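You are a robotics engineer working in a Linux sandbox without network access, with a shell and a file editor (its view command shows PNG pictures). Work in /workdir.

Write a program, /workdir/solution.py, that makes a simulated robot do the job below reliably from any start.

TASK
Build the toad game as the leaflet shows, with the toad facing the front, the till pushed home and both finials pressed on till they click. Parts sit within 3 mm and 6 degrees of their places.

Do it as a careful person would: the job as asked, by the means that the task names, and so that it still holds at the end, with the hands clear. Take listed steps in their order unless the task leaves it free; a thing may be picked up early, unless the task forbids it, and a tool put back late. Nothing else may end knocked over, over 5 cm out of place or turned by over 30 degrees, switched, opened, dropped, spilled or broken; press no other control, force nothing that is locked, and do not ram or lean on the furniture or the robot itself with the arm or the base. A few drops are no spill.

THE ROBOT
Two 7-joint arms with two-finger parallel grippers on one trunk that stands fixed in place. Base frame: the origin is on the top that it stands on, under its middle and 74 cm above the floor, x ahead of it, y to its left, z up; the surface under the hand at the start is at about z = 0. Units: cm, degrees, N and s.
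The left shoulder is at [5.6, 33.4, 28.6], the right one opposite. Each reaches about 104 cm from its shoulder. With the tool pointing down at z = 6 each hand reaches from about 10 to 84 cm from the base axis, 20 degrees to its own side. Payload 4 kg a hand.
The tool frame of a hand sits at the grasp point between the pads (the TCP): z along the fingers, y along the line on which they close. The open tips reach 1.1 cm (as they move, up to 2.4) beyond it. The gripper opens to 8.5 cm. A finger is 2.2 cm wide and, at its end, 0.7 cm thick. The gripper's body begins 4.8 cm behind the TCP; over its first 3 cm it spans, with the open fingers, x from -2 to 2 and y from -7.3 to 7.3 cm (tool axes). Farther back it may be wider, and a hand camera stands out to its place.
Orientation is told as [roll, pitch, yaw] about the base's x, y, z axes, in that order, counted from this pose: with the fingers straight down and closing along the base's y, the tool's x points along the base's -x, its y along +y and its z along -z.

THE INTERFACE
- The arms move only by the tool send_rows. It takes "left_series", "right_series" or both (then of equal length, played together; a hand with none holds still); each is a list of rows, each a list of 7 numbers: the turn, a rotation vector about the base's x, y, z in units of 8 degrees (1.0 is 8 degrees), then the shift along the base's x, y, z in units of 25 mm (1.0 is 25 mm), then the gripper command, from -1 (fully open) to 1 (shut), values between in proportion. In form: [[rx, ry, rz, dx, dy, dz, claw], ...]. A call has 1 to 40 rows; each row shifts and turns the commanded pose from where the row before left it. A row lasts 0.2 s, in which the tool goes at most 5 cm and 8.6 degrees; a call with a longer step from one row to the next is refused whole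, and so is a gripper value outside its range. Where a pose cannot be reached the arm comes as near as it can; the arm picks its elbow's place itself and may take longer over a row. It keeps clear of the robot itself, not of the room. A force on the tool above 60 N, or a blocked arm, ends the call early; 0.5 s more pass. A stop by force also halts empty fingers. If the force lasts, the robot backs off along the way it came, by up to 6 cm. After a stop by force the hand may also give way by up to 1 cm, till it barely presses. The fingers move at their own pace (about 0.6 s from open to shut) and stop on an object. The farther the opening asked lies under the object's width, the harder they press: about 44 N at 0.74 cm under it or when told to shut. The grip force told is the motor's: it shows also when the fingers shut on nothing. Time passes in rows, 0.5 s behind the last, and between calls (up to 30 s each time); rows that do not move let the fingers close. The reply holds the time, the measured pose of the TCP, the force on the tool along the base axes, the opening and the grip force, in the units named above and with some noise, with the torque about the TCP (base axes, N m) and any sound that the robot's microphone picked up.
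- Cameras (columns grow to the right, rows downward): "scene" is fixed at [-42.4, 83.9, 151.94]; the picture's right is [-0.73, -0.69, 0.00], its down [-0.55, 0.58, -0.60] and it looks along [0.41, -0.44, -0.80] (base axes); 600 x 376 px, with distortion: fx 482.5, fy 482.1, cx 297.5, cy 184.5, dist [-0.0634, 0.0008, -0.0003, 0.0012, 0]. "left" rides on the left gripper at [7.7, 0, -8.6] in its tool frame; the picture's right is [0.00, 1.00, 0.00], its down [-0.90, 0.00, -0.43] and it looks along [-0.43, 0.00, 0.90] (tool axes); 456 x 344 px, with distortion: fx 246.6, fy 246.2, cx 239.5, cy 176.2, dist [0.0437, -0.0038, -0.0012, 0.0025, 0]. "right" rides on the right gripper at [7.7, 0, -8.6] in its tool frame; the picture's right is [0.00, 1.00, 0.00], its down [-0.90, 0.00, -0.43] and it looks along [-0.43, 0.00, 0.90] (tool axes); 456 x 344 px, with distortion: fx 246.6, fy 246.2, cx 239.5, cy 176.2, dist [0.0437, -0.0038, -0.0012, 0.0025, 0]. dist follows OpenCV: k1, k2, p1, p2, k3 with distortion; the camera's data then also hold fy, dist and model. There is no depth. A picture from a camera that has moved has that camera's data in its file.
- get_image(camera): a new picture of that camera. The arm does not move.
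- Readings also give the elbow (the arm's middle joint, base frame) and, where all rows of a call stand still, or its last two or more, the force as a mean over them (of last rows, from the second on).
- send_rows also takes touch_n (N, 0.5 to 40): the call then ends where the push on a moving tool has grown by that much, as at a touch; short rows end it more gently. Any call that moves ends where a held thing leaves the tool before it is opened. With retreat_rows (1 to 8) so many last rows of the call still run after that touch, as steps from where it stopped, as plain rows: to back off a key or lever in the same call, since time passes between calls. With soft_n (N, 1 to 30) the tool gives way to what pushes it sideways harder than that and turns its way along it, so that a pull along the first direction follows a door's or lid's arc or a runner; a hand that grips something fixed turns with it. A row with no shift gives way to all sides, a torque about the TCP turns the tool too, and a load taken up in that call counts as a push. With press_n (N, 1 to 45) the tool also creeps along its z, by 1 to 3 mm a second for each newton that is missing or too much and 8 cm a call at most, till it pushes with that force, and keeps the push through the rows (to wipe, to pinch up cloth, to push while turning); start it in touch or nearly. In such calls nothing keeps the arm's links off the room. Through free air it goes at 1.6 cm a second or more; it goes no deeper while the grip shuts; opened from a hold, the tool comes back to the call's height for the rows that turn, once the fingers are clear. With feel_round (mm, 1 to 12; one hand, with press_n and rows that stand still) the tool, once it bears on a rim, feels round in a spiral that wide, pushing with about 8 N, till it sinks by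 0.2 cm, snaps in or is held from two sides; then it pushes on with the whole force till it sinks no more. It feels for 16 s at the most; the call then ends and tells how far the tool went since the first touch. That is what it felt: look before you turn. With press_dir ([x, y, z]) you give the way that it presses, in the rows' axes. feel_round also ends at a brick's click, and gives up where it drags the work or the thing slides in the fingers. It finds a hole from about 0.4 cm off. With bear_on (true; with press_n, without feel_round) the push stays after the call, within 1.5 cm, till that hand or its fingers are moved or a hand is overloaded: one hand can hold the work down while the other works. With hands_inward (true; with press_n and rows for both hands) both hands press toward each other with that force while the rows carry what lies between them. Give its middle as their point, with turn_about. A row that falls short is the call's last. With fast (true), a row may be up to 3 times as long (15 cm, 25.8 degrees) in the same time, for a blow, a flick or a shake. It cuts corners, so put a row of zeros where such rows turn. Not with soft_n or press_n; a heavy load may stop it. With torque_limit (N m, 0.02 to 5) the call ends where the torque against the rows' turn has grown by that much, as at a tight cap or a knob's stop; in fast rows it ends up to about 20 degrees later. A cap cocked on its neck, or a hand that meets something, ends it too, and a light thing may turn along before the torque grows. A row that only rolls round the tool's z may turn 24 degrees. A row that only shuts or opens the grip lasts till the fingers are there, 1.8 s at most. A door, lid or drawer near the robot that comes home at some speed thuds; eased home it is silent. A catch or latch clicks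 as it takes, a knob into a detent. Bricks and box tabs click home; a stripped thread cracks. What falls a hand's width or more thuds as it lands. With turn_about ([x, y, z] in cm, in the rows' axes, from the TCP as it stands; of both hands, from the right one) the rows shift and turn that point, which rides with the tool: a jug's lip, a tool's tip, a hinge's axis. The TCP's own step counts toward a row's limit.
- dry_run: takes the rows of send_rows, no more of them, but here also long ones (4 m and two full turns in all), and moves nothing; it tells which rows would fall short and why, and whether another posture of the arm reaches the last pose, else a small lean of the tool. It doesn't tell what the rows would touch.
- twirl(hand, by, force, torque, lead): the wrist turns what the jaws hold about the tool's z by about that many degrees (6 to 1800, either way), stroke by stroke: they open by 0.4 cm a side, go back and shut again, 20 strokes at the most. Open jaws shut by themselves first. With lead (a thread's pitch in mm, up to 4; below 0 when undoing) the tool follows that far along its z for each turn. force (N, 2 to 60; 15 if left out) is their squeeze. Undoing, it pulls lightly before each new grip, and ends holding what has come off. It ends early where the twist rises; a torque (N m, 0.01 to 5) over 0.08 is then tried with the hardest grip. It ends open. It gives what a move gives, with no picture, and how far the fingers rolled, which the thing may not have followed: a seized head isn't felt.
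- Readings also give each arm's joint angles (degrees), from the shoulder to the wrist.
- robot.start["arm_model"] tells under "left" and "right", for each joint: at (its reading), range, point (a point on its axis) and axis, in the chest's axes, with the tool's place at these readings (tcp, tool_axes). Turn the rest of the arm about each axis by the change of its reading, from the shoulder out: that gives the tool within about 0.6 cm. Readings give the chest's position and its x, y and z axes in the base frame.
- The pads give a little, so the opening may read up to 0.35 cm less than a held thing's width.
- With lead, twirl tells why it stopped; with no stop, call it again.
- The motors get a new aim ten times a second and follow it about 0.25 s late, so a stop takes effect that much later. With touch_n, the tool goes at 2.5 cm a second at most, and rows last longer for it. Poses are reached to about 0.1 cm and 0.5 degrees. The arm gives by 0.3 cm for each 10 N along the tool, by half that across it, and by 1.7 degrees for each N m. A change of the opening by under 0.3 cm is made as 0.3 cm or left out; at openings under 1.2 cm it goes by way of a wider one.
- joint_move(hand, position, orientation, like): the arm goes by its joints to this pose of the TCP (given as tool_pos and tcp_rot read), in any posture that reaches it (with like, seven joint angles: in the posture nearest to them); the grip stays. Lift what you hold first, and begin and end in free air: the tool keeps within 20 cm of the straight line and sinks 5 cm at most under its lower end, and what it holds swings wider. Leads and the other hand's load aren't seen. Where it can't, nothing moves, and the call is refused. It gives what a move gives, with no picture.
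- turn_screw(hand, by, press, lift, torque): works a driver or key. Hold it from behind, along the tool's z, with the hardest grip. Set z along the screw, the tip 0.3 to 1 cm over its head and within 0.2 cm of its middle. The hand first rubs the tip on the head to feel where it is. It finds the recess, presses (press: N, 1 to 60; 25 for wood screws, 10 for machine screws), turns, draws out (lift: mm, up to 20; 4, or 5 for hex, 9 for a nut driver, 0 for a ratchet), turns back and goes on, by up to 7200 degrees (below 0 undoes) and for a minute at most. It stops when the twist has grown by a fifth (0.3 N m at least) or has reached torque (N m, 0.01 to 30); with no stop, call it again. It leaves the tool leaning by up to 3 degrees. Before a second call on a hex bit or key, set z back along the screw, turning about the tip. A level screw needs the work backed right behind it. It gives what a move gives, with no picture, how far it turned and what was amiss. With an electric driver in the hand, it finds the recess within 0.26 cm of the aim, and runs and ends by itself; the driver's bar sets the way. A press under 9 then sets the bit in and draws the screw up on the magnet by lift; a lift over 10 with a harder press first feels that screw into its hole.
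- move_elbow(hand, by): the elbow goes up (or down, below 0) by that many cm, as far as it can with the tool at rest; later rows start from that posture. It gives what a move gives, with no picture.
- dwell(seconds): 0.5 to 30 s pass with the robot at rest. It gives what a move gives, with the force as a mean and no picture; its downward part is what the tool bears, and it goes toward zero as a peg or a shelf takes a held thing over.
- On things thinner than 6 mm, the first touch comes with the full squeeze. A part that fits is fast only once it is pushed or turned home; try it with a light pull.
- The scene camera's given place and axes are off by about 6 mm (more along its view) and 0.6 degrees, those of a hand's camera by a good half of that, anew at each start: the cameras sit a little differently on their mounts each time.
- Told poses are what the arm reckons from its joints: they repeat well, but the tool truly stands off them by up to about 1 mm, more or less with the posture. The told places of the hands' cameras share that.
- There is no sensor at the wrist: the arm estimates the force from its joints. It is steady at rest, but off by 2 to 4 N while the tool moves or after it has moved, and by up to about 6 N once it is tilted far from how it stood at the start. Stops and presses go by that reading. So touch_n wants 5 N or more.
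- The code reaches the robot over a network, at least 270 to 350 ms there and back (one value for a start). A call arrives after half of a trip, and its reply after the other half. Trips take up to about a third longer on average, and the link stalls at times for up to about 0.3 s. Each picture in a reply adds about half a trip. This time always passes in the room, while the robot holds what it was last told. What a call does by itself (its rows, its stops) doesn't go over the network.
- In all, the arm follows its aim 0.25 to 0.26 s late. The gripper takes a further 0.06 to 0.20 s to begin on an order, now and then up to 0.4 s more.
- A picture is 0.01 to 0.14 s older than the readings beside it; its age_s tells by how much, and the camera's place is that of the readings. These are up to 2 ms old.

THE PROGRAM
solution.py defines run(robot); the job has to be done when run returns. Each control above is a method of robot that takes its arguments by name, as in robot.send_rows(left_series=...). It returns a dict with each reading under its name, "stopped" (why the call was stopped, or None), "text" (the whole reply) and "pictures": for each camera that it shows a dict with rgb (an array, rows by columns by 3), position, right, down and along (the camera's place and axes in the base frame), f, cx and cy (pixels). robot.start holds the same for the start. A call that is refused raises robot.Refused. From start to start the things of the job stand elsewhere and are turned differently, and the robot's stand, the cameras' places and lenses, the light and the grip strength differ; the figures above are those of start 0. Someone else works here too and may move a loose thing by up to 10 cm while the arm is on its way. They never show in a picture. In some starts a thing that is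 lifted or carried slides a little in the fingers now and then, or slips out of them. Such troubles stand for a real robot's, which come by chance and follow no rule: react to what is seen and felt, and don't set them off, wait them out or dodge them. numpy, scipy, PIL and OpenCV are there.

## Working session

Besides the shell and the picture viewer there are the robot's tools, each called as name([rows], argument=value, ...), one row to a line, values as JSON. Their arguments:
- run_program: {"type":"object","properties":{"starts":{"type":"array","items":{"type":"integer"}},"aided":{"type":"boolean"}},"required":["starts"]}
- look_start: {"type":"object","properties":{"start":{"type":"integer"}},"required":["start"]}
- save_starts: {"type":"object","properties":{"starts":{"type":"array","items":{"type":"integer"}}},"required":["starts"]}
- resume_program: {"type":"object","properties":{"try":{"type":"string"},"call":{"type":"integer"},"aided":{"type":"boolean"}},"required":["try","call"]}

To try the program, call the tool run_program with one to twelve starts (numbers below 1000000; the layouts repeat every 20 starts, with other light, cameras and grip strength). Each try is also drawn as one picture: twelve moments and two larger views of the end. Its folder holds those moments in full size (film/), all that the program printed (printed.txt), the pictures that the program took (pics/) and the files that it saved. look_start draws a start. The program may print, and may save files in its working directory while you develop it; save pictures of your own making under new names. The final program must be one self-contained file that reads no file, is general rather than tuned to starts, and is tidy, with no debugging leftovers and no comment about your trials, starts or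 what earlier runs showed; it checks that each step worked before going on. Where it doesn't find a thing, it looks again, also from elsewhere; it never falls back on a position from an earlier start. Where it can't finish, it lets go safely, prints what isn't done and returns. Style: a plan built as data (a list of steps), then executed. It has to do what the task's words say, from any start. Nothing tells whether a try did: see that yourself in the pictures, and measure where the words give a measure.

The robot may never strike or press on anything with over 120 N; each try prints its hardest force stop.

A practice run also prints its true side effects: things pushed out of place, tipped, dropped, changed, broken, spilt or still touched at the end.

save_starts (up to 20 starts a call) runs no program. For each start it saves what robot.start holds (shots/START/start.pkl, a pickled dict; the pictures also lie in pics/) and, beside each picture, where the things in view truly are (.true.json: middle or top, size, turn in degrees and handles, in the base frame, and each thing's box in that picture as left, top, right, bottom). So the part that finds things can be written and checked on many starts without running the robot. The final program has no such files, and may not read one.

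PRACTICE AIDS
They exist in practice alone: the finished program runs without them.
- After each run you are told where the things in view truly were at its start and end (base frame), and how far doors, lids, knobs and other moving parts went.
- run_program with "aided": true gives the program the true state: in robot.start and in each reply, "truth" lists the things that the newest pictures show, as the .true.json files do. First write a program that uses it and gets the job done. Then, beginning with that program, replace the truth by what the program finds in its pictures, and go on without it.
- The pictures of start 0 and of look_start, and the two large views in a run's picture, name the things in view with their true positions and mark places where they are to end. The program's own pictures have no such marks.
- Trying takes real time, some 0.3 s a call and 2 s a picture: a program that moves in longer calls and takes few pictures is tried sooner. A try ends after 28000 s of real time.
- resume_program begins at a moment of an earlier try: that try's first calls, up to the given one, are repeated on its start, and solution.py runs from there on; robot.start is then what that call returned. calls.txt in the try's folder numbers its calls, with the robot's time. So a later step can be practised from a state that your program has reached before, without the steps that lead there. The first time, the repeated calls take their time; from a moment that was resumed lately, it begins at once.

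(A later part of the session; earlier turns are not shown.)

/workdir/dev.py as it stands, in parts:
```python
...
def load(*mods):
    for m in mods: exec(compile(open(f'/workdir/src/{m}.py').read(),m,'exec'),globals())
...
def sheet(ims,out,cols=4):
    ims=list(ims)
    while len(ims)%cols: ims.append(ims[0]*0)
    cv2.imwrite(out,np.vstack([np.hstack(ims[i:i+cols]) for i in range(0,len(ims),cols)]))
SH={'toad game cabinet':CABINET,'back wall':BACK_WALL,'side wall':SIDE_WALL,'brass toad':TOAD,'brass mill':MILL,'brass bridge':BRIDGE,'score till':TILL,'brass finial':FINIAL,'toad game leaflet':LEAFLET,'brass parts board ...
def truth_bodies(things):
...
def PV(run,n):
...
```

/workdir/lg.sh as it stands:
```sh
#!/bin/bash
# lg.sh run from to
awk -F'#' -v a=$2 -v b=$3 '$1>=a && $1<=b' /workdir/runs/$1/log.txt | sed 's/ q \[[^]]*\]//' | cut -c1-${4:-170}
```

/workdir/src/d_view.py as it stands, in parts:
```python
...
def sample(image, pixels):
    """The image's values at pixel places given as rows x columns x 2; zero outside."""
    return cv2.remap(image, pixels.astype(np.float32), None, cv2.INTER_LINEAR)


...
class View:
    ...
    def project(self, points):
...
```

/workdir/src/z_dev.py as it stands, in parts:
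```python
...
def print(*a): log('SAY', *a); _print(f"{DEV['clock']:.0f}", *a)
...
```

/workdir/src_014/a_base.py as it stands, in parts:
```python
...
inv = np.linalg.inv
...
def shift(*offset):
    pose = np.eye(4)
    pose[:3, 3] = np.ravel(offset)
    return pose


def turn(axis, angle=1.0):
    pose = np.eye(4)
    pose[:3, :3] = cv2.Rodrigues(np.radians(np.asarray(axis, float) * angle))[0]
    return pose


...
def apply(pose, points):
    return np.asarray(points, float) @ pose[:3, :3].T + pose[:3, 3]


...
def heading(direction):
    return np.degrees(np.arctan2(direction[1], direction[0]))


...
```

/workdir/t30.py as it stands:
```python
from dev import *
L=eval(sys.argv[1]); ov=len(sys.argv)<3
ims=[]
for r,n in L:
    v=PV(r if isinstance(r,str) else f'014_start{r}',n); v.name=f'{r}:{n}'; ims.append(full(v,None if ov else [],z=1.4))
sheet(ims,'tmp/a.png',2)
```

```bash
cd /workdir && ./lg.sh 016_start46 215 242 150; ./lg.sh 016_start46 258 340 150 | grep -v "LOOK\|transit"; echo; ./lg.sh 016_start48 507 537 150;  ./lg.sh 016_start48 554 625 150 | grep -v "transit"
```

```text
215#106 r set_fingers<deliver 1 [38.28 12.98 23.97] e [-0.01 -0.01 0.05] 0.4 F [-2 0 -0] g 8.52 
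215#107 LOOK 22 r deliver<advance 
215#107    measure cabinet track_cabinet<inspect [0.02 0.03 0.00 0.00 0.00 0.02 0.00 0.00] sup 0.99
215#107    advance ======== left bridge True (2.7s)
215#107 PICK bridge right g [0] 1.4  cost 1.6 open 3.0 [37.0 -27.0 2.7] level lean 0
222#108 r transit<dev_transit 23 [36.89 -27.08 19.97] e [0.09 0.09 0.03] 0.3 F [-2 0 0] g 8.52 
223#109 r transit<dev_transit 2 [36.92 -27.05 13.39] e [0.06 0.06 0.06] 0.5 F [-0 -1 0] g 8.52 
223#110 LOOK 23 r pick_up<dev_pick 
223#110    measure bridge refine<confirm [-0.04 0.03 0.00 0.00 0.00 -1.52 0.00 0.00] sup 0.94
225#111 r set_fingers<pick_up 1 [36.91 -27.02 13.43] e [0.04 0.00 -0.01] 0.4 F [-0 -0 -0] g 3.0 
227#112 r close_in<pick_up 4 [36.92 -26.97 7.55] e [0.02 0.01 0.02] 0.5 F [-1 -1 0] g 3.0 
228#113 r close_in<pick_up 2 [36.97 -26.94 7.63] e [-0.03 -0.02 -0.06] 0.5 F [-1 -1 1] g 3.0 
230#114 r close_in<pick_up 2 [36.93 -26.95 7.60] e [0.01 -0.01 -0.03] 0.5 F [-1 0 0] g 3.0 
231#115 r close_in<pick_up 2 [36.93 -26.97 7.60] e [0.01 0.01 -0.03] 0.5 F [0 0 0] g 3.0 
233#116 r feel<pick_up 5 [36.91 -27.00 5.40] e [0.03 0.04 0.05] 0.5 F [0 1 1] g 3.0 
234#117 r set_fingers<pick_up 1 [36.93 -26.99 5.41] e [-0.01 0.01 0.01] 0.5 F [1 0 1] g 1.4 
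236#118 r pick_up<dev_pick 4 [36.93 -26.98 7.92] e [-0.00 -0.00 -0.00] 0.4 F [-0 1 1] g 0.0  stopped in row 4 (right hand): the held thing left the to
238#119 r feel<pick_up 7 [36.97 -26.98 6.98] e [-0.04 -0.01 -1.57] 0.0 F [-2 0 2] g 0.0 TOUCH
239#120 r feel<pick_up 4 [36.96 -26.98 6.98] e [-0.03 -0.01 -1.57] 0.0 F [-0 0 2] g 0.0 TOUCH
240#121 r set_fingers<pick_up 1 [36.95 -26.98 6.97] e [0.01 0.00 0.01] 0.0 F [-0 -0 2] g 3.0 
242#122 r pick_up<dev_pick 3 [36.91 -27.02 15.01] e [0.05 0.04 -0.04] 0.2 F [0 0 0] g 3.0 
242#122 SAY right bridge: the fingers didn't get hold of the bridge
258#130    find_parts back wall[33.9 34.5 5.0]/0 side wall[33.9 29.0 4.6]/0 side wall[33.9 23.5 4.6]/0 till[29.2 -22.0 2.3]/0 finial[43.5 -30.4 2.4]/0
258#130    measure bridge refine<explore [0.00 -0.00 0.00 0.00 0.00 -0.03 -0.08 0.03] sup 0.94
258#130 EXPLORED views 24 27 2s
258#130 FOUND bridge [36.7 -27.0 2.7] tilt 0 level true [([36.6, -27.1, 2.7], 0, -176.0)]
258#130 PICK bridge right g [1] 1.4  cost 1.8 open 3.0 [36.7 -27.0 2.7] level lean 0
275#133 JOINT_MOVE right [37 -27 34] [-12 19 -29 125 14 40 158]
277#135    measure bridge refine<confirm [0.03 0.02 0.00 0.00 0.00 0.00 0.00 0.00] sup 0.85
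279#136 r set_fingers<pick_up 1 [36.64 -27.01 13.41] e [0.01 0.00 -0.00] 0.3 F [0 0 4] g 3.04 
281#137 r close_in<pick_up 4 [36.67 -27.05 7.56] e [0.02 0.03 0.01] 0.4 F [-1 -0 2] g 3.04 
282#138 r close_in<pick_up 2 [36.70 -27.06 7.61] e [-0.01 0.04 -0.04] 0.3 F [-0 -1 -0] g 3.04 
283#139 r close_in<pick_up 2 [36.69 -27.05 7.60] e [0.00 0.03 -0.03] 0.3 F [-0 -1 1] g 3.04 
284#140 r close_in<pick_up 2 [36.73 -27.02 7.58] e [-0.04 -0.00 -0.01] 0.3 F [0 -0 0] g 3.04 
286#141 r feel<pick_up 5 [36.73 -27.07 5.40] e [-0.04 0.05 0.05] 0.3 F [-1 -0 0] g 3.04 
288#142 r set_fingers<pick_up 1 [36.73 -27.06 5.43] e [-0.02 0.01 -0.01] 0.3 F [-1 -0 1] g 1.4 
289#143 r pick_up<dev_pick 4 [36.74 -26.96 7.91] e [-0.02 -0.09 0.02] 0.3 F [-1 -1 1] g 0.0  stopped in row 4 (right hand): the held thing left the to
291#144 r feel<pick_up 7 [36.69 -27.02 6.99] e [0.04 -0.04 -1.56] 0.1 F [-1 -1 2] g 0.0 TOUCH
292#145 r feel<pick_up 4 [36.71 -27.03 7.00] e [0.02 -0.03 -1.57] 0.0 F [-0 0 0] g 0.0 TOUCH
294#146 r set_fingers<pick_up 1 [36.70 -27.02 6.99] e [0.01 -0.01 0.01] 0.0 F [0 0 2] g 3.0 
295#147 r pick_up<dev_pick 3 [36.72 -26.99 15.04] e [-0.02 -0.03 -0.04] 0.1 F [-3 -1 -2] g 3.0 
295#147 SAY right bridge: the fingers didn't get hold of the bridge
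316#155    find_parts back wall[33.9 34.5 5.0]/0 side wall[33.9 29.0 4.6]/0 side wall[33.9 23.5 4.6]/0 till[29.2 -22.0 2.3]/0 finial[43.5 -30.4 2.4]/0
316#155    measure bridge refine<explore [-0.00 0.00 0.00 0.00 0.00 -0.02 -0.09 0.05] sup 0.94
316#155 EXPLORED views 29 32 2s
316#155 FOUND bridge [37.1 -27.0 2.7] tilt 0 level true [([37.0, -27.0, 2.7], 0, -176.0)]
316#155 PICK bridge right g [0] 1.4  cost 3.6 open 3.0 [37.1 -27.0 2.7] level lean 0
322#157    measure bridge refine<confirm [0.08 0.00 0.00 0.00 0.00 -0.48 0.00 0.00] sup 0.93
325#158 r set_fingers<pick_up 1 [37.10 -26.95 13.55] e [-0.02 -0.02 -0.05] 0.4 F [-0 -0 1] g 2.96 
326#159 r close_in<pick_up 4 [37.24 -27.00 7.60] e [-0.09 0.01 -0.03] 0.4 F [0 -0 -0] g 2.96 
327#160 r close_in<pick_up 2 [37.18 -27.03 7.55] e [-0.03 0.04 0.02] 0.4 F [0 1 -0] g 2.96 
329#161 r close_in<pick_up 2 [37.19 -27.01 7.59] e [-0.04 0.02 -0.02] 0.3 F [-1 -1 -0] g 2.96 
330#162 r close_in<pick_up 2 [37.13 -26.95 7.57] e [0.02 -0.04 0.00] 0.3 F [0 -1 1] g 2.96 
332#163 r feel<pick_up 5 [37.08 -26.99 5.39] e [0.07 0.00 0.06] 0.3 F [-0 1 2] g 2.96 
333#164 r set_fingers<pick_up 1 [37.09 -26.98 5.42] e [0.03 -0.01 -0.00] 0.3 F [0 1 2] g 1.4 
335#165 r pick_up<dev_pick 4 [37.11 -26.99 8.01] e [-0.01 0.01 -0.09] 0.3 F [-3 0 -1] g 1.4 
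336#166 r pick_up<dev_pick 4 [37.07 -26.94 12.98] e [0.04 -0.05 -0.02] 0.3 F [0 0 -1] g 1.4 

507#265 l press<advance 2 [35.76 -3.52 24.01] e [0.04 -0.00 -0.01] 0.2 F [1 0 -1] g 0.0 
507#265    advance ======== right side wall True 
507#265 PICK finial right g [0] 2.4  cost 3.1 open 4.0 [42.2 -25.4 2.4] level lean 0
514#266 l transit<dev_transit 13 [33.12 49.97 35.94] e [-0.12 0.03 0.06] 0.5 F [0 0 -0] g 0.0 
521#267 JOINT_MOVE right [42 -25 34] [-9 27 -28 116 19 41 -3]
523#268 r transit<dev_transit 7 [42.16 -25.40 11.44] e [0.06 -0.02 -0.02] 0.4 F [-2 -1 -1] g 8.52 
523#269 LOOK 49 r pick_up<dev_pick 
523#269    measure finial refine<confirm [0.03 0.05 0.00 0.00 0.00 1.90 0.00 0.00] sup 0.86
525#270 r set_fingers<pick_up 1 [42.15 -25.44 11.47] e [0.04 0.03 -0.04] 0.4 F [-2 -1 -1] g 3.96 
527#271 r close_in<pick_up 4 [42.26 -25.40 6.93] e [-0.01 0.03 -0.01] 0.3 F [-0 -0 2] g 3.96 
528#272 r close_in<pick_up 2 [42.23 -25.41 6.95] e [0.02 0.04 -0.03] 0.3 F [0 -0 1] g 3.96 
530#273 r close_in<pick_up 2 [42.25 -25.38 6.88] e [-0.00 0.01 0.04] 0.2 F [0 0 0] g 3.96 
532#274 r feel<pick_up 7 [42.22 -25.42 4.18] e [0.03 0.05 -0.76] 0.3 F [-0 -0 -0] g 3.96 TOUCH
533#275 r feel<pick_up 2 [42.28 -25.38 4.26] e [-0.03 0.01 -0.84] 0.2 F [0 -0 1] g 3.96 TOUCH
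534#276 r feel<pick_up 2 [42.29 -25.42 4.25] e [-0.04 0.05 -0.83] 0.2 F [-0 -0 -0] g 4.01 TOUCH
536#277 r set_fingers<pick_up 1 [42.29 -25.42 4.26] e [0.00 0.00 -0.01] 0.0 F [-1 -1 -0] g 4.01 
537#278 r pick_up<dev_pick 3 [42.23 -25.40 12.29] e [0.06 -0.02 -0.04] 0.1 F [-0 1 1] g 3.96 
537#278 SAY left finial: the fingers didn't get hold of the finial
554#286 LOOK 53 r view<views_round 
554#286    find_parts till[27.3 -22.7 2.3]/0 finial[42.1 -29.9 2.4]/0 finial[42.2 -25.4 2.4]/0 
554#286    measure finial refine<explore [-0.00 0.00 0.00 0.00 0.00 0.38 -0.12 0.01] sup 0.96
554#286 EXPLORED views 50 53 1s
554#286 FOUND finial [42.2 -25.4 2.4] tilt 0 level true [([42.2, -25.5, 2.4], 0, -91.0)]
554#286 PICK finial right g [1] 2.4  cost 2.0 open 4.0 [42.2 -25.4 2.4] level lean 0
566#288 LOOK 54 r pick_up<dev_pick 
566#288    measure finial refine<confirm [-0.04 0.02 0.00 0.00 0.00 -0.48 0.00 0.00] sup 0.96
568#289 r set_fingers<pick_up 1 [42.28 -25.48 11.51] e [-0.03 0.03 -0.03] 0.4 F [-1 -1 -0] g 4.03 
570#290 r close_in<pick_up 4 [42.12 -25.38 6.94] e [0.04 -0.01 -0.02] 0.4 F [-1 -2 -2] g 4.03 
571#291 r close_in<pick_up 2 [42.17 -25.38 6.96] e [-0.01 -0.01 -0.04] 0.5 F [-2 -2 -1] g 4.03 
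572#292 r close_in<pick_up 2 [42.16 -25.38 6.95] e [-0.00 -0.01 -0.03] 0.5 F [-3 -2 -0] g 4.03 
574#293 r close_in<pick_up 2 [42.16 -25.38 6.95] e [-0.00 -0.01 -0.03] 0.5 F [-2 -2 -0] g 4.03 
576#294 r feel<pick_up 8 [42.21 -25.35 4.04] e [-0.05 -0.04 -0.62] 0.5 F [0 -1 -0] g 4.03 TOUCH
578#295 r feel<pick_up 2 [42.18 -25.39 4.01] e [-0.02 0.00 -0.59] 0.0 F [1 1 -0] g 4.03 TOUCH
579#296 r set_fingers<pick_up 1 [42.18 -25.37 4.00] e [0.00 -0.02 0.01] 0.1 F [1 1 -0] g 4.03 
580#297 r pick_up<dev_pick 3 [42.12 -25.44 12.08] e [0.06 0.06 -0.08] 0.1 F [-1 -1 -1] g 4.03 
580#297 SAY left finial: the fingers didn't get hold of the finial
585#299 LOOK 55 r view<views_round 
591#301 LOOK 56 r view<views_round 
594#303 LOOK 57 r view<views_round 
601#305 LOOK 58 r view<views_round 
601#305    find_parts till[27.3 -22.7 2.3]/0 finial[42.1 -29.9 2.4]/0 finial[42.2 -25.4 2.4]/0 
601#305    measure finial refine<explore [0.00 -0.00 0.00 0.00 0.00 -0.65 -0.13 0.02] sup 0.95
601#305 EXPLORED views 55 58 1s
601#305 FOUND finial [42.2 -25.4 2.4] tilt 0 level true [([42.2, -25.5, 2.4], 0, -91.0)]
601#305 PICK finial right g [0] 2.4  cost 2.2 open 3.4 [42.2 -25.4 2.4] level lean 0
613#307 LOOK 59 r pick_up<dev_pick 
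613#307    measure finial refine<confirm [-0.06 0.00 0.00 0.00 0.00 -0.54 0.00 0.00] sup 1.03
615#308 r set_fingers<pick_up 1 [42.15 -25.48 11.44] e [0.02 0.03 -0.01] 0.2 F [-0 -2 -0] g 3.43 
616#309 r close_in<pick_up 3 [42.07 -25.44 6.89] e [0.09 0.02 0.09] 0.4 F [-0 -2 -1] g 3.43 
618#310 r close_in<pick_up 2 [42.19 -25.39 7.06] e [-0.03 -0.03 -0.08] 0.3 F [1 -2 -2] g 3.43 
620#311 r feel<pick_up 8 [42.12 -25.47 3.41] e [0.04 0.05 0.01] 0.3 F [-0 1 -1] g 3.43 
622#312 r set_fingers<pick_up 1 [42.22 -25.41 3.43] e [-0.08 -0.04 -0.02] 0.3 F [0 1 -1] g 2.4 
623#313 r pick_up<dev_pick 4 [42.20 -25.45 5.97] e [-0.02 0.02 -0.05] 0.3 F [1 -1 -2] g 2.4 
625#314 r pick_up<dev_pick 4 [42.15 -25.42 10.94] e [0.04 -0.02 0.01] 0.3 F [-1 -2 -1] g 2.4 
```

```bash
cd /workdir && ./lg.sh 016_start45 517 544 150; ./lg.sh 016_start45 688 707 150; echo; ./lg.sh 016_start49 496 527 150; echo;  ./lg.sh 016_start59 860 936 170
```

```text
517#257 l press<advance 2 [22.93 -0.77 23.99] e [-0.05 0.01 0.01] 0.1 F [2 -0 -2] g 0.0 
517#257    advance ======== right side wall True 
517#257 PICK finial right g [0] 2.4  cost 2.4 open 3.4 [38.0 -24.1 2.4] level lean 0
524#258 l transit<dev_transit 13 [33.09 49.98 35.91] e [-0.09 0.02 0.09] 0.4 F [1 -0 -0] g 0.0 
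530#259 r transit<dev_transit 29 [37.96 -24.11 11.34] e [0.05 -0.00 0.08] 0.7 F [-2 -1 1] g 8.52 
530#260 LOOK 49 r pick_up<dev_pick 
530#260    measure finial refine<confirm [0.08 0.15 0.00 0.00 0.00 0.81 0.00 0.00] sup 0.88
532#261 r set_fingers<pick_up 1 [37.95 -24.13 11.36] e [0.01 0.02 -0.02] 0.2 F [-2 -1 1] g 3.45 
534#262 r close_in<pick_up 3 [38.06 -24.00 6.90] e [0.02 0.04 0.08] 0.4 F [-1 0 -1] g 3.45 
535#263 r close_in<pick_up 2 [38.06 -24.01 7.00] e [0.02 0.05 -0.02] 0.4 F [-0 -0 -2] g 3.45 
536#264 r close_in<pick_up 2 [38.11 -23.97 7.00] e [-0.03 0.01 -0.02] 0.4 F [-0 1 -1] g 3.45 
538#265 r close_in<pick_up 2 [38.08 -23.98 6.98] e [0.00 0.02 0.00] 0.4 F [-1 1 -0] g 3.45 
540#266 r feel<pick_up 8 [38.10 -23.97 4.27] e [-0.02 0.01 -0.85] 0.4 F [-0 1 2] g 3.45 TOUCH
542#267 r feel<pick_up 2 [38.09 -24.00 4.29] e [-0.01 0.04 -0.87] 0.2 F [-0 0 -0] g 3.45 TOUCH
543#268 r set_fingers<pick_up 1 [38.09 -24.01 4.28] e [0.00 0.01 0.01] 0.1 F [-1 -1 0] g 3.45 
544#269 r pick_up<dev_pick 3 [38.11 -23.92 12.34] e [-0.02 -0.09 -0.05] 0.1 F [-1 1 -1] g 3.45 
544#269 SAY left finial: the fingers didn't get hold of the finial
688#353 r press<advance 1 [23.26 -3.25 24.03] e [0.00 -0.01 -0.03] 0.4 F [1 1 -0] g 0.0 
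688#353    advance ======== right finial True 
688#353 PICK till right g [1] 1.6  cost 4.4 open 3.2 [23.0 -17.0 2.3] level lean 8
692#354 r transit<dev_transit 17 [19.17 -17.03 12.02] e [0.08 0.08 0.06] 0.4 F [-1 1 1] g 8.49 
692#355 LOOK 62 r pick_up<dev_pick 
692#355    measure till refine<confirm [0.10 -0.02 0.00 0.00 0.00 -0.41 0.00 0.00] sup 0.42
695#356 r set_fingers<pick_up 1 [19.18 -17.00 12.05] e [0.03 0.01 -0.00] 0.3 F [-1 1 1] g 3.24 
696#357 r close_in<pick_up 4 [19.32 -17.01 6.90] e [0.02 0.07 -0.01] 0.3 F [-2 -1 1] g 3.24 
698#358 r close_in<pick_up 2 [19.43 -16.93 6.93] e [-0.09 -0.01 -0.04] 0.4 F [-1 -0 -0] g 3.24 
699#359 r close_in<pick_up 2 [19.36 -16.99 6.89] e [-0.02 0.05 -0.00] 0.5 F [-2 0 1] g 3.24 
700#360 r close_in<pick_up 2 [19.29 -16.90 6.88] e [0.05 -0.04 0.01] 0.5 F [-2 0 1] g 3.24 
702#361 r feel<pick_up 6 [19.31 -16.96 4.02] e [0.03 0.02 0.06] 0.5 F [-0 -1 -1] g 3.24 
704#362 r set_fingers<pick_up 1 [19.33 -16.94 4.04] e [-0.00 -0.01 0.01] 0.6 F [-0 -1 -1] g 0.0 
705#363 r set_fingers<pick_up 1 [19.32 -16.96 4.03] e [0.01 0.01 0.01] 0.3 F [-0 -2 -0] g 3.21 
707#364 r pick_up<dev_pick 3 [19.36 -16.91 12.11] e [-0.04 -0.04 -0.07] 0.4 F [1 1 0] g 3.21 
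707#364 SAY till: the fingers didn't get hold of the till

496#257 l press<advance 2 [41.24 6.34 24.02] e [0.02 -0.01 -0.02] 0.4 F [-1 -1 -0] g 0.0 
496#257    advance ======== right side wall True 
496#257 PICK finial right g [5] 2.4 rough cost 6.7 open 4.0 [37.7 -30.7 1.9] level lean 36
507#258 l transit<dev_transit 11 [33.00 49.87 35.99] e [-0.00 0.13 0.01] 0.4 F [1 0 -0] g 0.0 
510#259 r transit<dev_transit 10 [37.81 -30.45 11.70] e [0.06 0.11 -0.03] 0.4 F [1 -3 0] g 8.49 
510#260 LOOK 49 r pick_up<dev_pick 
510#260    measure finial refine<confirm [0.23 0.02 0.00 0.00 0.00 2.57 0.00 0.00] sup 0.81
512#261 r set_fingers<pick_up 1 [37.82 -30.44 11.70] e [0.02 0.04 -0.01] 0.5 F [1 -3 0] g 4.0 
514#262 r close_in<pick_up 4 [38.05 -30.38 6.52] e [0.04 0.06 -0.06] 0.1 F [1 0 3] g 4.0 
516#263 r close_in<pick_up 2 [38.06 -30.35 6.53] e [0.03 0.03 -0.07] 0.3 F [2 0 2] g 4.0 
517#264 r close_in<pick_up 2 [38.05 -30.33 6.49] e [0.04 0.01 -0.03] 0.3 F [1 1 1] g 4.0 
518#265 r close_in<pick_up 2 [38.08 -30.35 6.46] e [0.01 0.03 0.00] 0.4 F [2 -2 -1] g 4.0 
520#266 r feel<pick_up 6 [38.07 -30.38 4.13] e [0.02 0.06 -0.46] 0.3 F [-0 -3 0] g 4.0 TOUCH
522#267 r feel<pick_up 1 [38.12 -30.45 4.01] e [-0.03 0.13 -0.34] 0.3 F [1 -3 1] g 4.0 TOUCH
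523#268 r feel<pick_up 1 [38.04 -30.34 3.98] e [0.05 0.02 -0.31] 0.3 F [-1 -6 3] g 4.03 
524#269 r set_fingers<pick_up 1 [38.06 -30.30 3.97] e [-0.02 -0.04 0.01] 0.2 F [0 -6 4] g 4.03 
526#270 r pick_up<dev_pick 3 [38.15 -30.11 11.64] e [-0.10 -0.21 0.33] 0.4 F [1 0 2] g 4.0 
527#271 r pick_up<dev_pick 1 [38.02 -30.37 12.01] e [0.03 0.05 -0.04] 0.1 F [1 -0 1] g 4.0 
527#271 SAY left finial: the fingers didn't get hold of the finial

861#421 r slide_in<deliver 4 [9.85 2.08 7.25] e [-0.01 -0.00 -0.07] 0.3 F [1 0 -2] g 1.6 
861#422 LOOK 69 r slide_in<deliver true-est [-0.02 -0.12 -0.12] tilt 0/0.1 yaw -116.0/-116.3
861#422    held till moved [0.02 0.01 -0.01] [-0.0 -0.1 -0.0] sup 0.53 true-est [-0.00 -0.12 -0.10] tilt 0/0.3 yaw -116.0/-116.3
866#423 r feel<enter 9 [9.42 2.02 5.20] e [-0.01 -0.03 -0.03] 0.6 F [2 -1 2] g 1.6 
868#424 r feel<enter 4 [10.12 1.62 5.16] e [0.01 0.02 0.01] 0.6 F [1 1 0] g 1.6 
870#425 r enter<slide_in 4 [9.95 1.28 5.19] e [-0.03 -0.06 -0.02] 0.5 F [3 2 -1] g 1.6 
872#426 r feel<enter 3 [10.43 1.60 5.16] e [0.05 0.01 0.01] 0.4 F [2 1 -1] g 1.6 
873#427 r feel<enter 5 [11.59 1.09 5.12] e [-0.02 0.12 0.05] 0.3 F [-0 0 -0] g 1.6 
873#428 LOOK 70 r sight<enter true-est [-0.06 -0.09 -0.16] tilt 0/0.3 yaw -116.0/-116.2
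873#428    measure cabinet track_cabinet<sight [0.03 -0.02 0.00 0.00 0.00 0.05 0.00 0.00] sup 0.82
873#428    held till moved [-0.06 -0.01 0.03] [-0.1 1.5 0.1] sup 0.45 true-est [0.06 -0.06 -0.15] tilt 0/1.0 yaw -116.0/-116.2
873#428    short_by 4.43 4.38 4.49 
878#429 r feel<slide_in 10 [14.89 -0.45 5.08] e [0.05 0.02 0.10] 0.3 F [-0 -2 -1] g 1.6 
878#430 LOOK 71 r slide_in<deliver true-est [0.01 -0.11 -0.21] tilt 1/0.3 yaw -116.0/-116.1
878#430    measure cabinet track_cabinet<slide_in [-0.01 -0.05 0.00 0.00 0.00 0.01 0.00 0.00] sup 0.32
878#430    short_by 0.85 0.84 0.86 
878#430    short_by 0.85 0.84 0.86 
880#431 r set_fingers<release 1 [14.89 -0.45 5.09] e [0.02 0.01 0.04] 0.3 F [-0 -2 -1] g 3.2 
881#432 r deliver<advance 3 [13.13 0.43 5.10] e [-0.03 0.00 0.01] 0.3 F [3 -2 0] g 3.17 
883#433 r deliver<advance 4 [13.15 0.42 8.16] e [-0.03 0.01 -0.06] 0.3 F [1 -2 -2] g 3.2 
885#434 r deliver<advance 5 [13.08 0.44 24.00] e [0.05 -0.01 0.00] 0.1 F [-0 -1 0] g 3.2 
886#435 r set_fingers<deliver 1 [13.09 0.45 23.96] e [0.02 -0.02 0.04] 0.3 F [0 -1 0] g 8.51 
886#436 LOOK 72 r deliver<advance 
886#436    measure cabinet track_cabinet<inspect [-0.01 0.10 0.00 0.00 0.00 0.01 0.00 0.00] sup 0.91
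886#436    advance ======== till True (5.3s)
889#437 r transit<dev_transit 3 [11.81 1.16 14.65] e [-0.04 -0.01 0.07] 0.4 F [1 -2 0] g 0.0 
894#438 r push_home<advance 20 [11.83 1.16 4.66] e [-0.06 -0.01 0.06] 0.5 F [1 -1 1] g 0.0 
898#439 r push_home<advance 12 [14.10 -0.05 4.69] e [0.28 -0.07 0.03] 0.7 F [-7 1 1] g 0.0 
899#440 r push_home<advance 2 [12.96 0.45 4.68] e [-0.21 0.16 0.01] 0.3 F [2 -1 1] g 0.0 
900#441 r push_home<advance 1 [12.78 0.65 4.72] e [-0.03 -0.04 -0.03] 0.3 F [2 -2 1] g 0.0 
903#442 r push_home<advance 6 [12.84 0.68 24.03] e [-0.07 -0.05 -0.03] 0.4 F [-0 -1 -0] g 0.0 
903#442    advance ======== till True 
907#443 r transit<dev_transit 19 [23.89 -0.82 28.01] e [0.01 -0.01 -0.01] 0.2 F [-0 -2 -1] g 8.51 
907#444 LOOK 73 r view<views_round 
912#445 r transit<dev_transit 13 [21.98 -7.16 28.00] e [0.02 -0.03 0.00] 0.4 F [0 -0 1] g 8.51 
912#446 LOOK 74 r view<views_round 
912#446    measure cabinet track_cabinet<inspect [-0.08 0.01 0.00 0.00 0.00 -0.01 0.00 0.00] sup 0.71
912#446    measure cabinet track_cabinet<inspect [0.01 -0.03 0.00 0.00 0.00 -0.06 0.00 0.00] sup 0.83
912#446    measure toad offset<review [-0.08 0.11 0.00 0.00 0.00 -0.52 -0.18 0.03] sup 0.56
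912#446    offset toad 0.14 
912#446    measure mill offset<review [0.13 -0.22 0.00 0.00 0.00 -1.89 -0.09 -0.55] sup 0.70
912#446    offset mill 0.26 
912#446    measure bridge offset<review [0.04 0.04 0.00 0.00 0.00 -0.82 -0.19 0.08] sup 0.76
912#446    offset bridge 0.06 
912#446    measure bridge offset<review [0.08 0.24 0.00 0.00 0.00 0.41 0.05 0.06] sup 0.77
912#446    offset bridge 0.26 
912#446    measure till offset<review [-0.01 0.28 0.00 0.00 0.00 -0.04 0.21 0.05] sup 0.79
912#446    offset till 0.28 
915#447 r transit<dev_transit 7 [11.62 1.18 14.73] e [0.09 -0.03 -0.01] 0.3 F [1 -2 2] g 0.0 
920#448 r push_home<advance 21 [11.61 1.11 4.62] e [0.10 0.04 0.10] 0.3 F [0 -3 1] g 0.0 
924#449 r push_home<advance 12 [14.17 0.06 4.63] e [0.15 -0.18 0.09] 0.5 F [-3 -1 1] g 0.0 
925#450 r push_home<advance 2 [12.92 0.56 4.65] e [-0.10 0.16 -0.02] 0.2 F [3 -2 0] g 0.0 
927#451 r push_home<advance 6 [12.97 0.55 24.06] e [-0.10 0.09 -0.06] 0.2 F [1 -2 -1] g 0.0 
927#451    advance ======== till True 
930#452 r transit<dev_transit 7 [23.85 -0.85 28.00] e [-0.02 0.00 0.00] 0.2 F [0 -1 -1] g 8.51 
930#453 LOOK 75 r view<views_round 
934#454 r transit<dev_transit 13 [22.07 -7.25 28.01] e [-0.07 0.05 -0.01] 0.5 F [-0 1 2] g 8.51 
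934#455 LOOK 76 r view<views_round 
934#455    measure cabinet track_cabinet<inspect [-0.04 0.06 0.00 0.00 0.00 0.05 0.00 0.00] sup 0.70
934#455    measure cabinet track_cabinet<inspect [0.08 -0.09 0.00 0.00 0.00 -0.04 0.00 0.00] sup 0.82
934#455    measure toad offset<review [-0.08 0.15 0.00 0.00 0.00 -1.61 -0.21 0.13] sup 0.56
934#455    offset toad 0.17 
934#455    measure mill offset<review [0.13 -0.17 0.00 0.00 0.00 -1.11 -0.08 -0.44] sup 0.65
934#455    offset mill 0.21 
934#455    measure bridge offset<review [0.02 0.11 0.00 0.00 0.00 -0.17 -0.17 0.17] sup 0.73
934#455    offset bridge 0.11 
934#455    measure bridge offset<review [0.08 0.34 0.00 0.00 0.00 -0.10 0.09 0.18] sup 0.82
934#455    offset bridge 0.35 
934#455    measure till offset<review [-0.05 0.32 0.00 0.00 0.00 -0.01 0.24 0.13] sup 0.78
934#455    offset till 0.32 
```

```bash
cd /workdir && grep -E "^(6[0-9][0-9])#.* l transit" runs/016_start42/log.txt | cut -c1-200; echo; grep -hE " [lr] transit.*\[3[23]\.[0-9]+ -?(49|50)\.[0-9]+ 3[56]" runs/016_start*/log.txt | sed 's/ e \[.*q / q /' | awk '{$1="";$3="";print}' | sort | cut -c1-90 | awk '{print $1,$2,$7,$8,$9,$10,$11,$12,$13}' | column -c 200; python t30.py "[('016_start48',49),('016_start48',54),('016_start45',49),('016_start49',49)]"
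```

```text
604#314 l transit<dev_transit 20 [47.06 12.00 24.95] e [-0.04 0.06 0.05] 0.4 F [2 1 -1] g 8.52 q [18 25 -13 87 6 70 -33] 
608#316 l transit<dev_transit 13 [47.01 12.03 24.90] e [0.01 0.03 0.10] 0.3 F [1 2 1] g 8.52 q [4 28 -35 87 17 71 48] 
613#318 l transit<dev_transit 4 [47.45 12.53 10.57] e [0.01 0.02 0.05] 0.1 F [1 1 1] g 8.52 q [4 40 -35 99 28 51 63] 
631#329 l transit<dev_transit 15 [15.72 6.27 23.98] e [0.01 -0.01 0.02] 0.4 F [1 1 -0] g 2.28 q [4 9 -72 117 9 60 94] 
632#330 l transit<dev_transit 1 [15.71 6.23 21.09] e [0.02 0.03 -0.02] 0.3 F [1 0 1] g 2.28 q [10 13 -68 121 15 55 88] 
662#352 l transit<dev_transit 1 [15.29 6.69 23.75] e [-0.00 -0.01 -0.08] 0.2 F [-0 2 -0] g 0.0 q [3 9 -74 118 10 60 98] 
692#366 l transit<dev_transit 49 [32.90 49.84 35.85] e [0.10 0.16 0.15] 0.7 F [0 1 0] g 0.0 q [-151 -38 -66 94 -35 101 -97] 
bash: column: command not found
```

View /workdir/tmp/a.png

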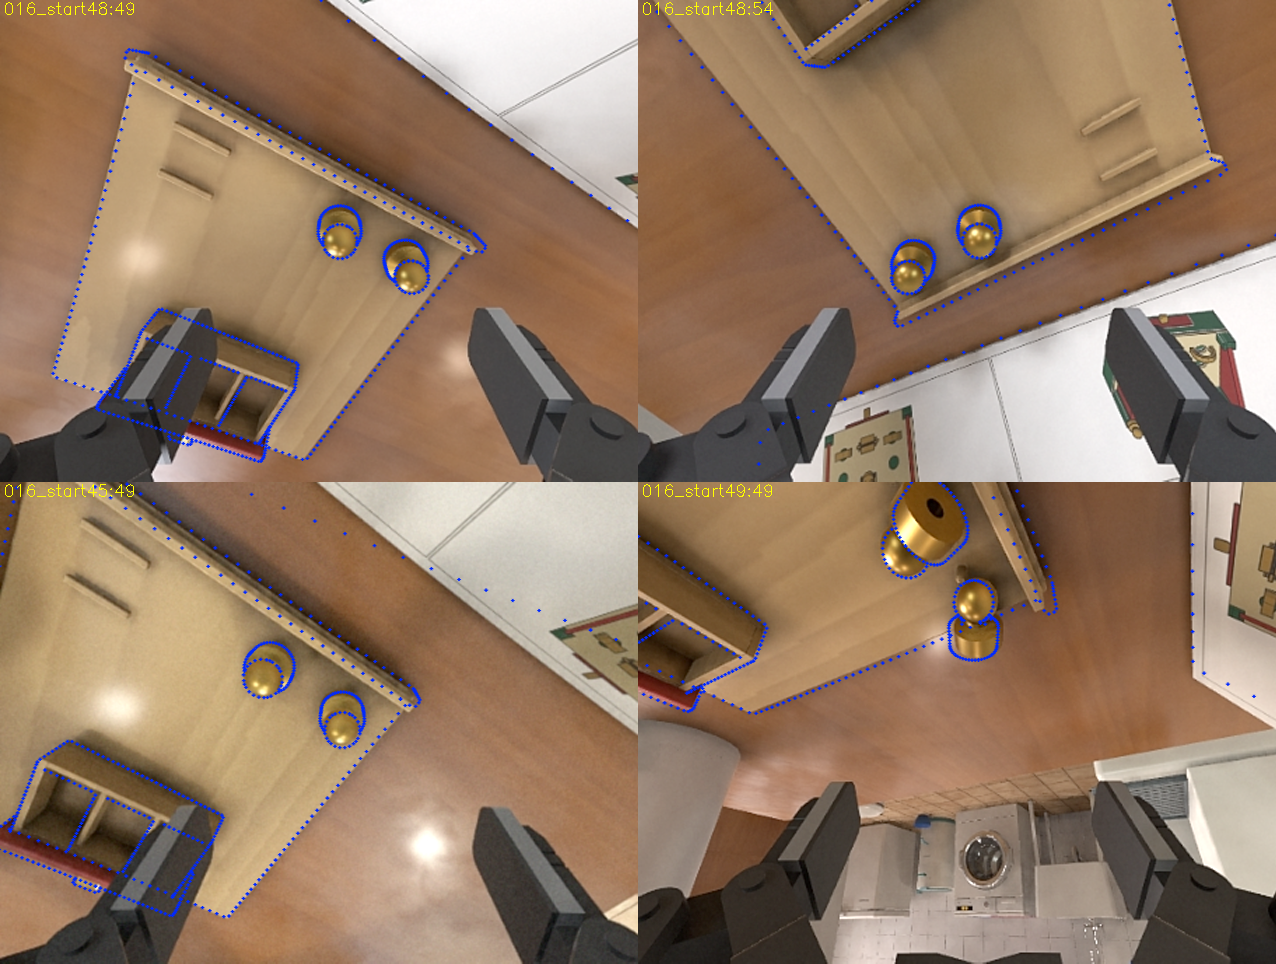

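```bash
cd /workdir && export OMP_NUM_THREADS=1 && cat > t61.py <<'E'
from dev import *
# rectify the board at several heights with the true pose
ims=[]
for r,n,z in eval(sys.argv[1]):
    v=PV(r,n); t=[t for t in v.d['truth'] if 'parts board' in t['name']][0]
    T=shift(*t['centre'][:2],0)@turn(Z,t['yaw']); e=v.scene.furnishing['board'].pose
    print(r,n,t['centre'],t['yaw'],t.get('size'),'est-true',(inv(T)@e)[:2,3].round(2),round(heading((inv(T)@e)[:3,0]),1))
    xs=np.arange(-11,11,1/50); ys=np.arange(13,4,-1/50); G=np.stack(np.meshgrid(xs,ys,z),-1)[:,:,0]
    im=np.ascontiguousarray(sample(v.rgb,v.project(apply(T,G)))[...,::-1])
    for x in range(-10,11): cv2.line(im,((x+11)*50,0),((x+11)*50,8),(255,0,0)); cv2.putText(im,str(x),((x+11)*50-5,20),0,.35,(255,0,0))
    for y in range(5,13):
        cv2.putText(im,str(y),(0,(13-y)*50+4),0,.35,(255,0,0))
        for x in range(-10,11): cv2.circle(im,((x+11)*50,(13-y)*50),1,(255,0,0),-1)
    cv2.putText(im,f'{r} {n} z={z} eye {apply(inv(T),v.eye).round(0)}',(30,440),0,.5,(0,0,255)); ims.append(im)
sheet(ims,'tmp/a.png',1)
E
grep -h "LOOK.*pick_up" runs/016_start49/log.txt | tail -8 | cut -c1-40;  python t61.py "[('016_start48',49,2.0),('016_start48',54,2.0),('016_start48',49,1.3)]"
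```

```text
556#281 LOOK 54 r pick_up<dev_pick 
595#299 LOOK 57 r pick_up<dev_pick 
670#340 LOOK 61 r pick_up<dev_pick 
713#360 LOOK 66 r pick_up<dev_pick 
760#382 LOOK 69 r pick_up<dev_pick 
804#402 LOOK 72 r pick_up<dev_pick 
879#440 LOOK 76 r pick_up<dev_pick 
924#460 LOOK 79 r pick_up<dev_pick 
016_start48 49 [33.7, -22.8, 1.0] -91.0 [20.0, 23.0, 2.0] est-true [0.1  0.25] -0.0
016_start48 54 [33.7, -22.8, 1.0] -91.0 [20.0, 23.0, 2.0] est-true [0.1  0.25] -0.0
016_start48 49 [33.7, -22.8, 1.0] -91.0 [20.0, 23.0, 2.0] est-true [0.1  0.25] -0.0
```

View /workdir/tmp/a.png

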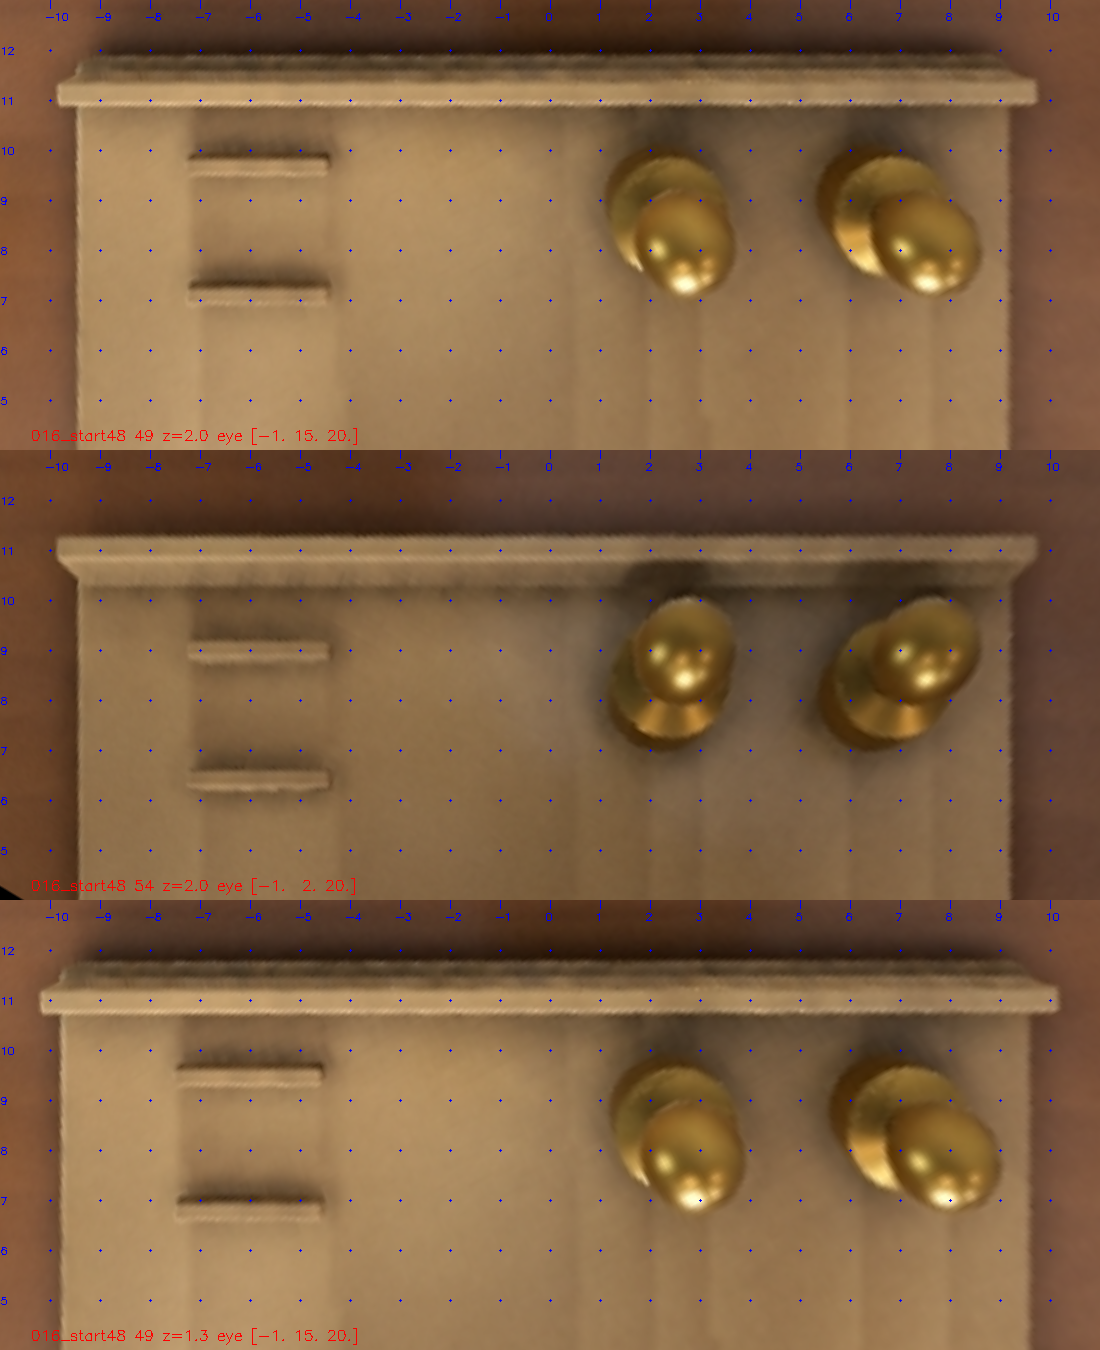

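```bash
cd /workdir && export OMP_NUM_THREADS=1 && cat > cases.py <<'E'
import pickle,glob,re,numpy as np
out=[]
for run in sorted(glob.glob('runs/01[4-9]_*')+glob.glob('runs/02*')):
    D=[pickle.load(open(f,'rb')) for f in sorted(glob.glob(run+'/v*.pkl'))]
    seen={}
    for n,d in enumerate(D,1):
        if d['held']: continue
        B=[t for dd in D[:12] for t in dd['truth'] if 'board' in t['name'] or 'cabinet' in t['name']]
        for t in d['truth']:
            if 'brass' in t['name'] and 'board' not in t['name'] and t['centre'][2]<4:
                c=np.array(t['centre'])
                on=False
                for b in B:
                    a=np.radians(b['yaw']); q=np.array([[np.cos(a),np.sin(a)],[-np.sin(a),np.cos(a)]])@(c-b['centre'])[:2]
                    on|=bool(np.all(np.abs(q)<np.array(b['size'][:2])/2))
                if not on:
                    k=(t['name'][6:],tuple(np.round(c/1.0)),t['tilt']//30)
                    eye=np.array(d['picture']['position']); al=np.array(d['picture']['along']); r=c-eye
                    if r@al/np.linalg.norm(r)>0.93 and np.linalg.norm(r)<40: seen.setdefault(k,[t,[]])[1].append((n,round(float(np.linalg.norm(r)))))
    for k,(t,ns) in seen.items(): out.append((run[5:],k[0],t['centre'],t['tilt'],t['yaw'],ns)); print(out[-1])
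pickle.dump(out,open('tmp/cases.pkl','wb'))
E
python cases.py | cut -c1-230
```

```text
('014_start29', 'finial', [35.8, -41.1, 1.6], 0, -46.0, [(53, 33), (54, 33), (55, 19), (71, 33), (72, 33), (73, 19)])
('014_start29', 'finial', [35.7, -39.2, 1.1], 101, 22.0, [(62, 33), (63, 34), (64, 16), (65, 34), (66, 33), (67, 16), (68, 33), (69, 33), (70, 16)])
('014_start32', 'finial', [39.0, -8.0, 1.1], 101, -131.0, [(65, 33), (66, 33), (67, 18)])
('014_start32', 'finial', [38.4, -9.5, 1.6], 0, -83.0, [(68, 33), (69, 33), (70, 19)])
('015_start27', 'finial', [39.0, -39.9, 1.1], 101, -84.0, [(54, 33), (55, 33), (56, 33), (57, 33), (58, 20), (59, 34), (60, 33), (61, 33), (62, 33), (63, 20), (64, 33), (65, 33), (66, 33), (67, 33), (68, 20), (83, 33), (84, 33), (
('015_start27', 'finial', [39.5, -39.6, 1.1], 101, 10.0, [(69, 33), (70, 33), (71, 33), (72, 34), (73, 20), (74, 21), (75, 20), (76, 21), (77, 20)])
('015_start27', 'finial', [39.5, -39.4, 1.1], 101, 18.0, [(78, 33), (79, 33), (80, 33), (81, 33), (82, 20)])
('015_start27', 'finial', [38.9, -39.4, 1.1], 101, 30.0, [(98, 33), (99, 33), (100, 33), (101, 33), (102, 20)])
('016_start42', 'finial', [47.5, 12.4, 1.6], 0, 84.0, [(54, 33), (55, 33), (56, 19)])
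('016_start43', 'finial', [39.5, -36.3, 1.6], 0, -47.0, [(54, 33), (55, 33), (56, 19)])
('016_start47', 'finial', [50.5, -44.4, 1.1], 101, -160.0, [(63, 21)])
('016_start47', 'finial', [38.9, -40.4, 1.1], 101, 62.0, [(64, 34), (65, 33), (66, 21)])
('016_start47', 'finial', [39.7, -41.2, 1.6], 0, 171.0, [(67, 33), (68, 33), (69, 19)])
('016_start49', 'finial', [39.6, -40.9, 1.6], 0, -41.0, [(55, 33), (56, 33), (57, 19)])
('016_start49', 'finial', [39.3, -40.3, 1.6], 0, 19.0, [(70, 33), (71, 33), (72, 19)])
('016_start52', 'mill', [39.0, 0.4, 1.1], 45, 0.0, [(28, 33), (29, 33), (30, 19)])
('016_start52', 'finial', [38.8, 0.0, 1.1], 101, 72.0, [(67, 33), (68, 33), (69, 35), (70, 35), (71, 35), (72, 35), (74, 33), (75, 33), (76, 35), (77, 35), (78, 35), (79, 35), (80, 20), (81, 34), (82, 35), (83, 20), (84, 35), (85,
('016_start52', 'finial', [39.0, 0.2, 2.6], 104, -82.0, [(74, 32), (75, 32), (76, 34), (77, 34), (78, 34), (79, 34), (80, 19)])
('016_start52', 'finial', [39.3, 7.8, 1.1], 101, -84.0, [(81, 33), (82, 33), (84, 36), (85, 35), (86, 33), (87, 39), (88, 38), (89, 33), (90, 33), (91, 39)])
('016_start55', 'finial', [39.2, -39.9, 1.1], 101, -17.0, [(54, 33), (55, 33), (56, 17)])
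('016_start55', 'finial', [39.4, -40.3, 1.6], 0, -55.0, [(57, 33), (58, 33), (59, 19)])
('016_start59', 'finial', [43.0, -50.0, 1.1], 101, -60.0, [(49, 21)])
('016_start59', 'finial', [39.0, -48.8, 1.6], 0, 18.0, [(50, 33), (51, 33), (52, 19)])
('016_start59', 'finial', [39.3, -16.3, 1.6], 0, -52.0, [(57, 33), (58, 33), (59, 19)])
```

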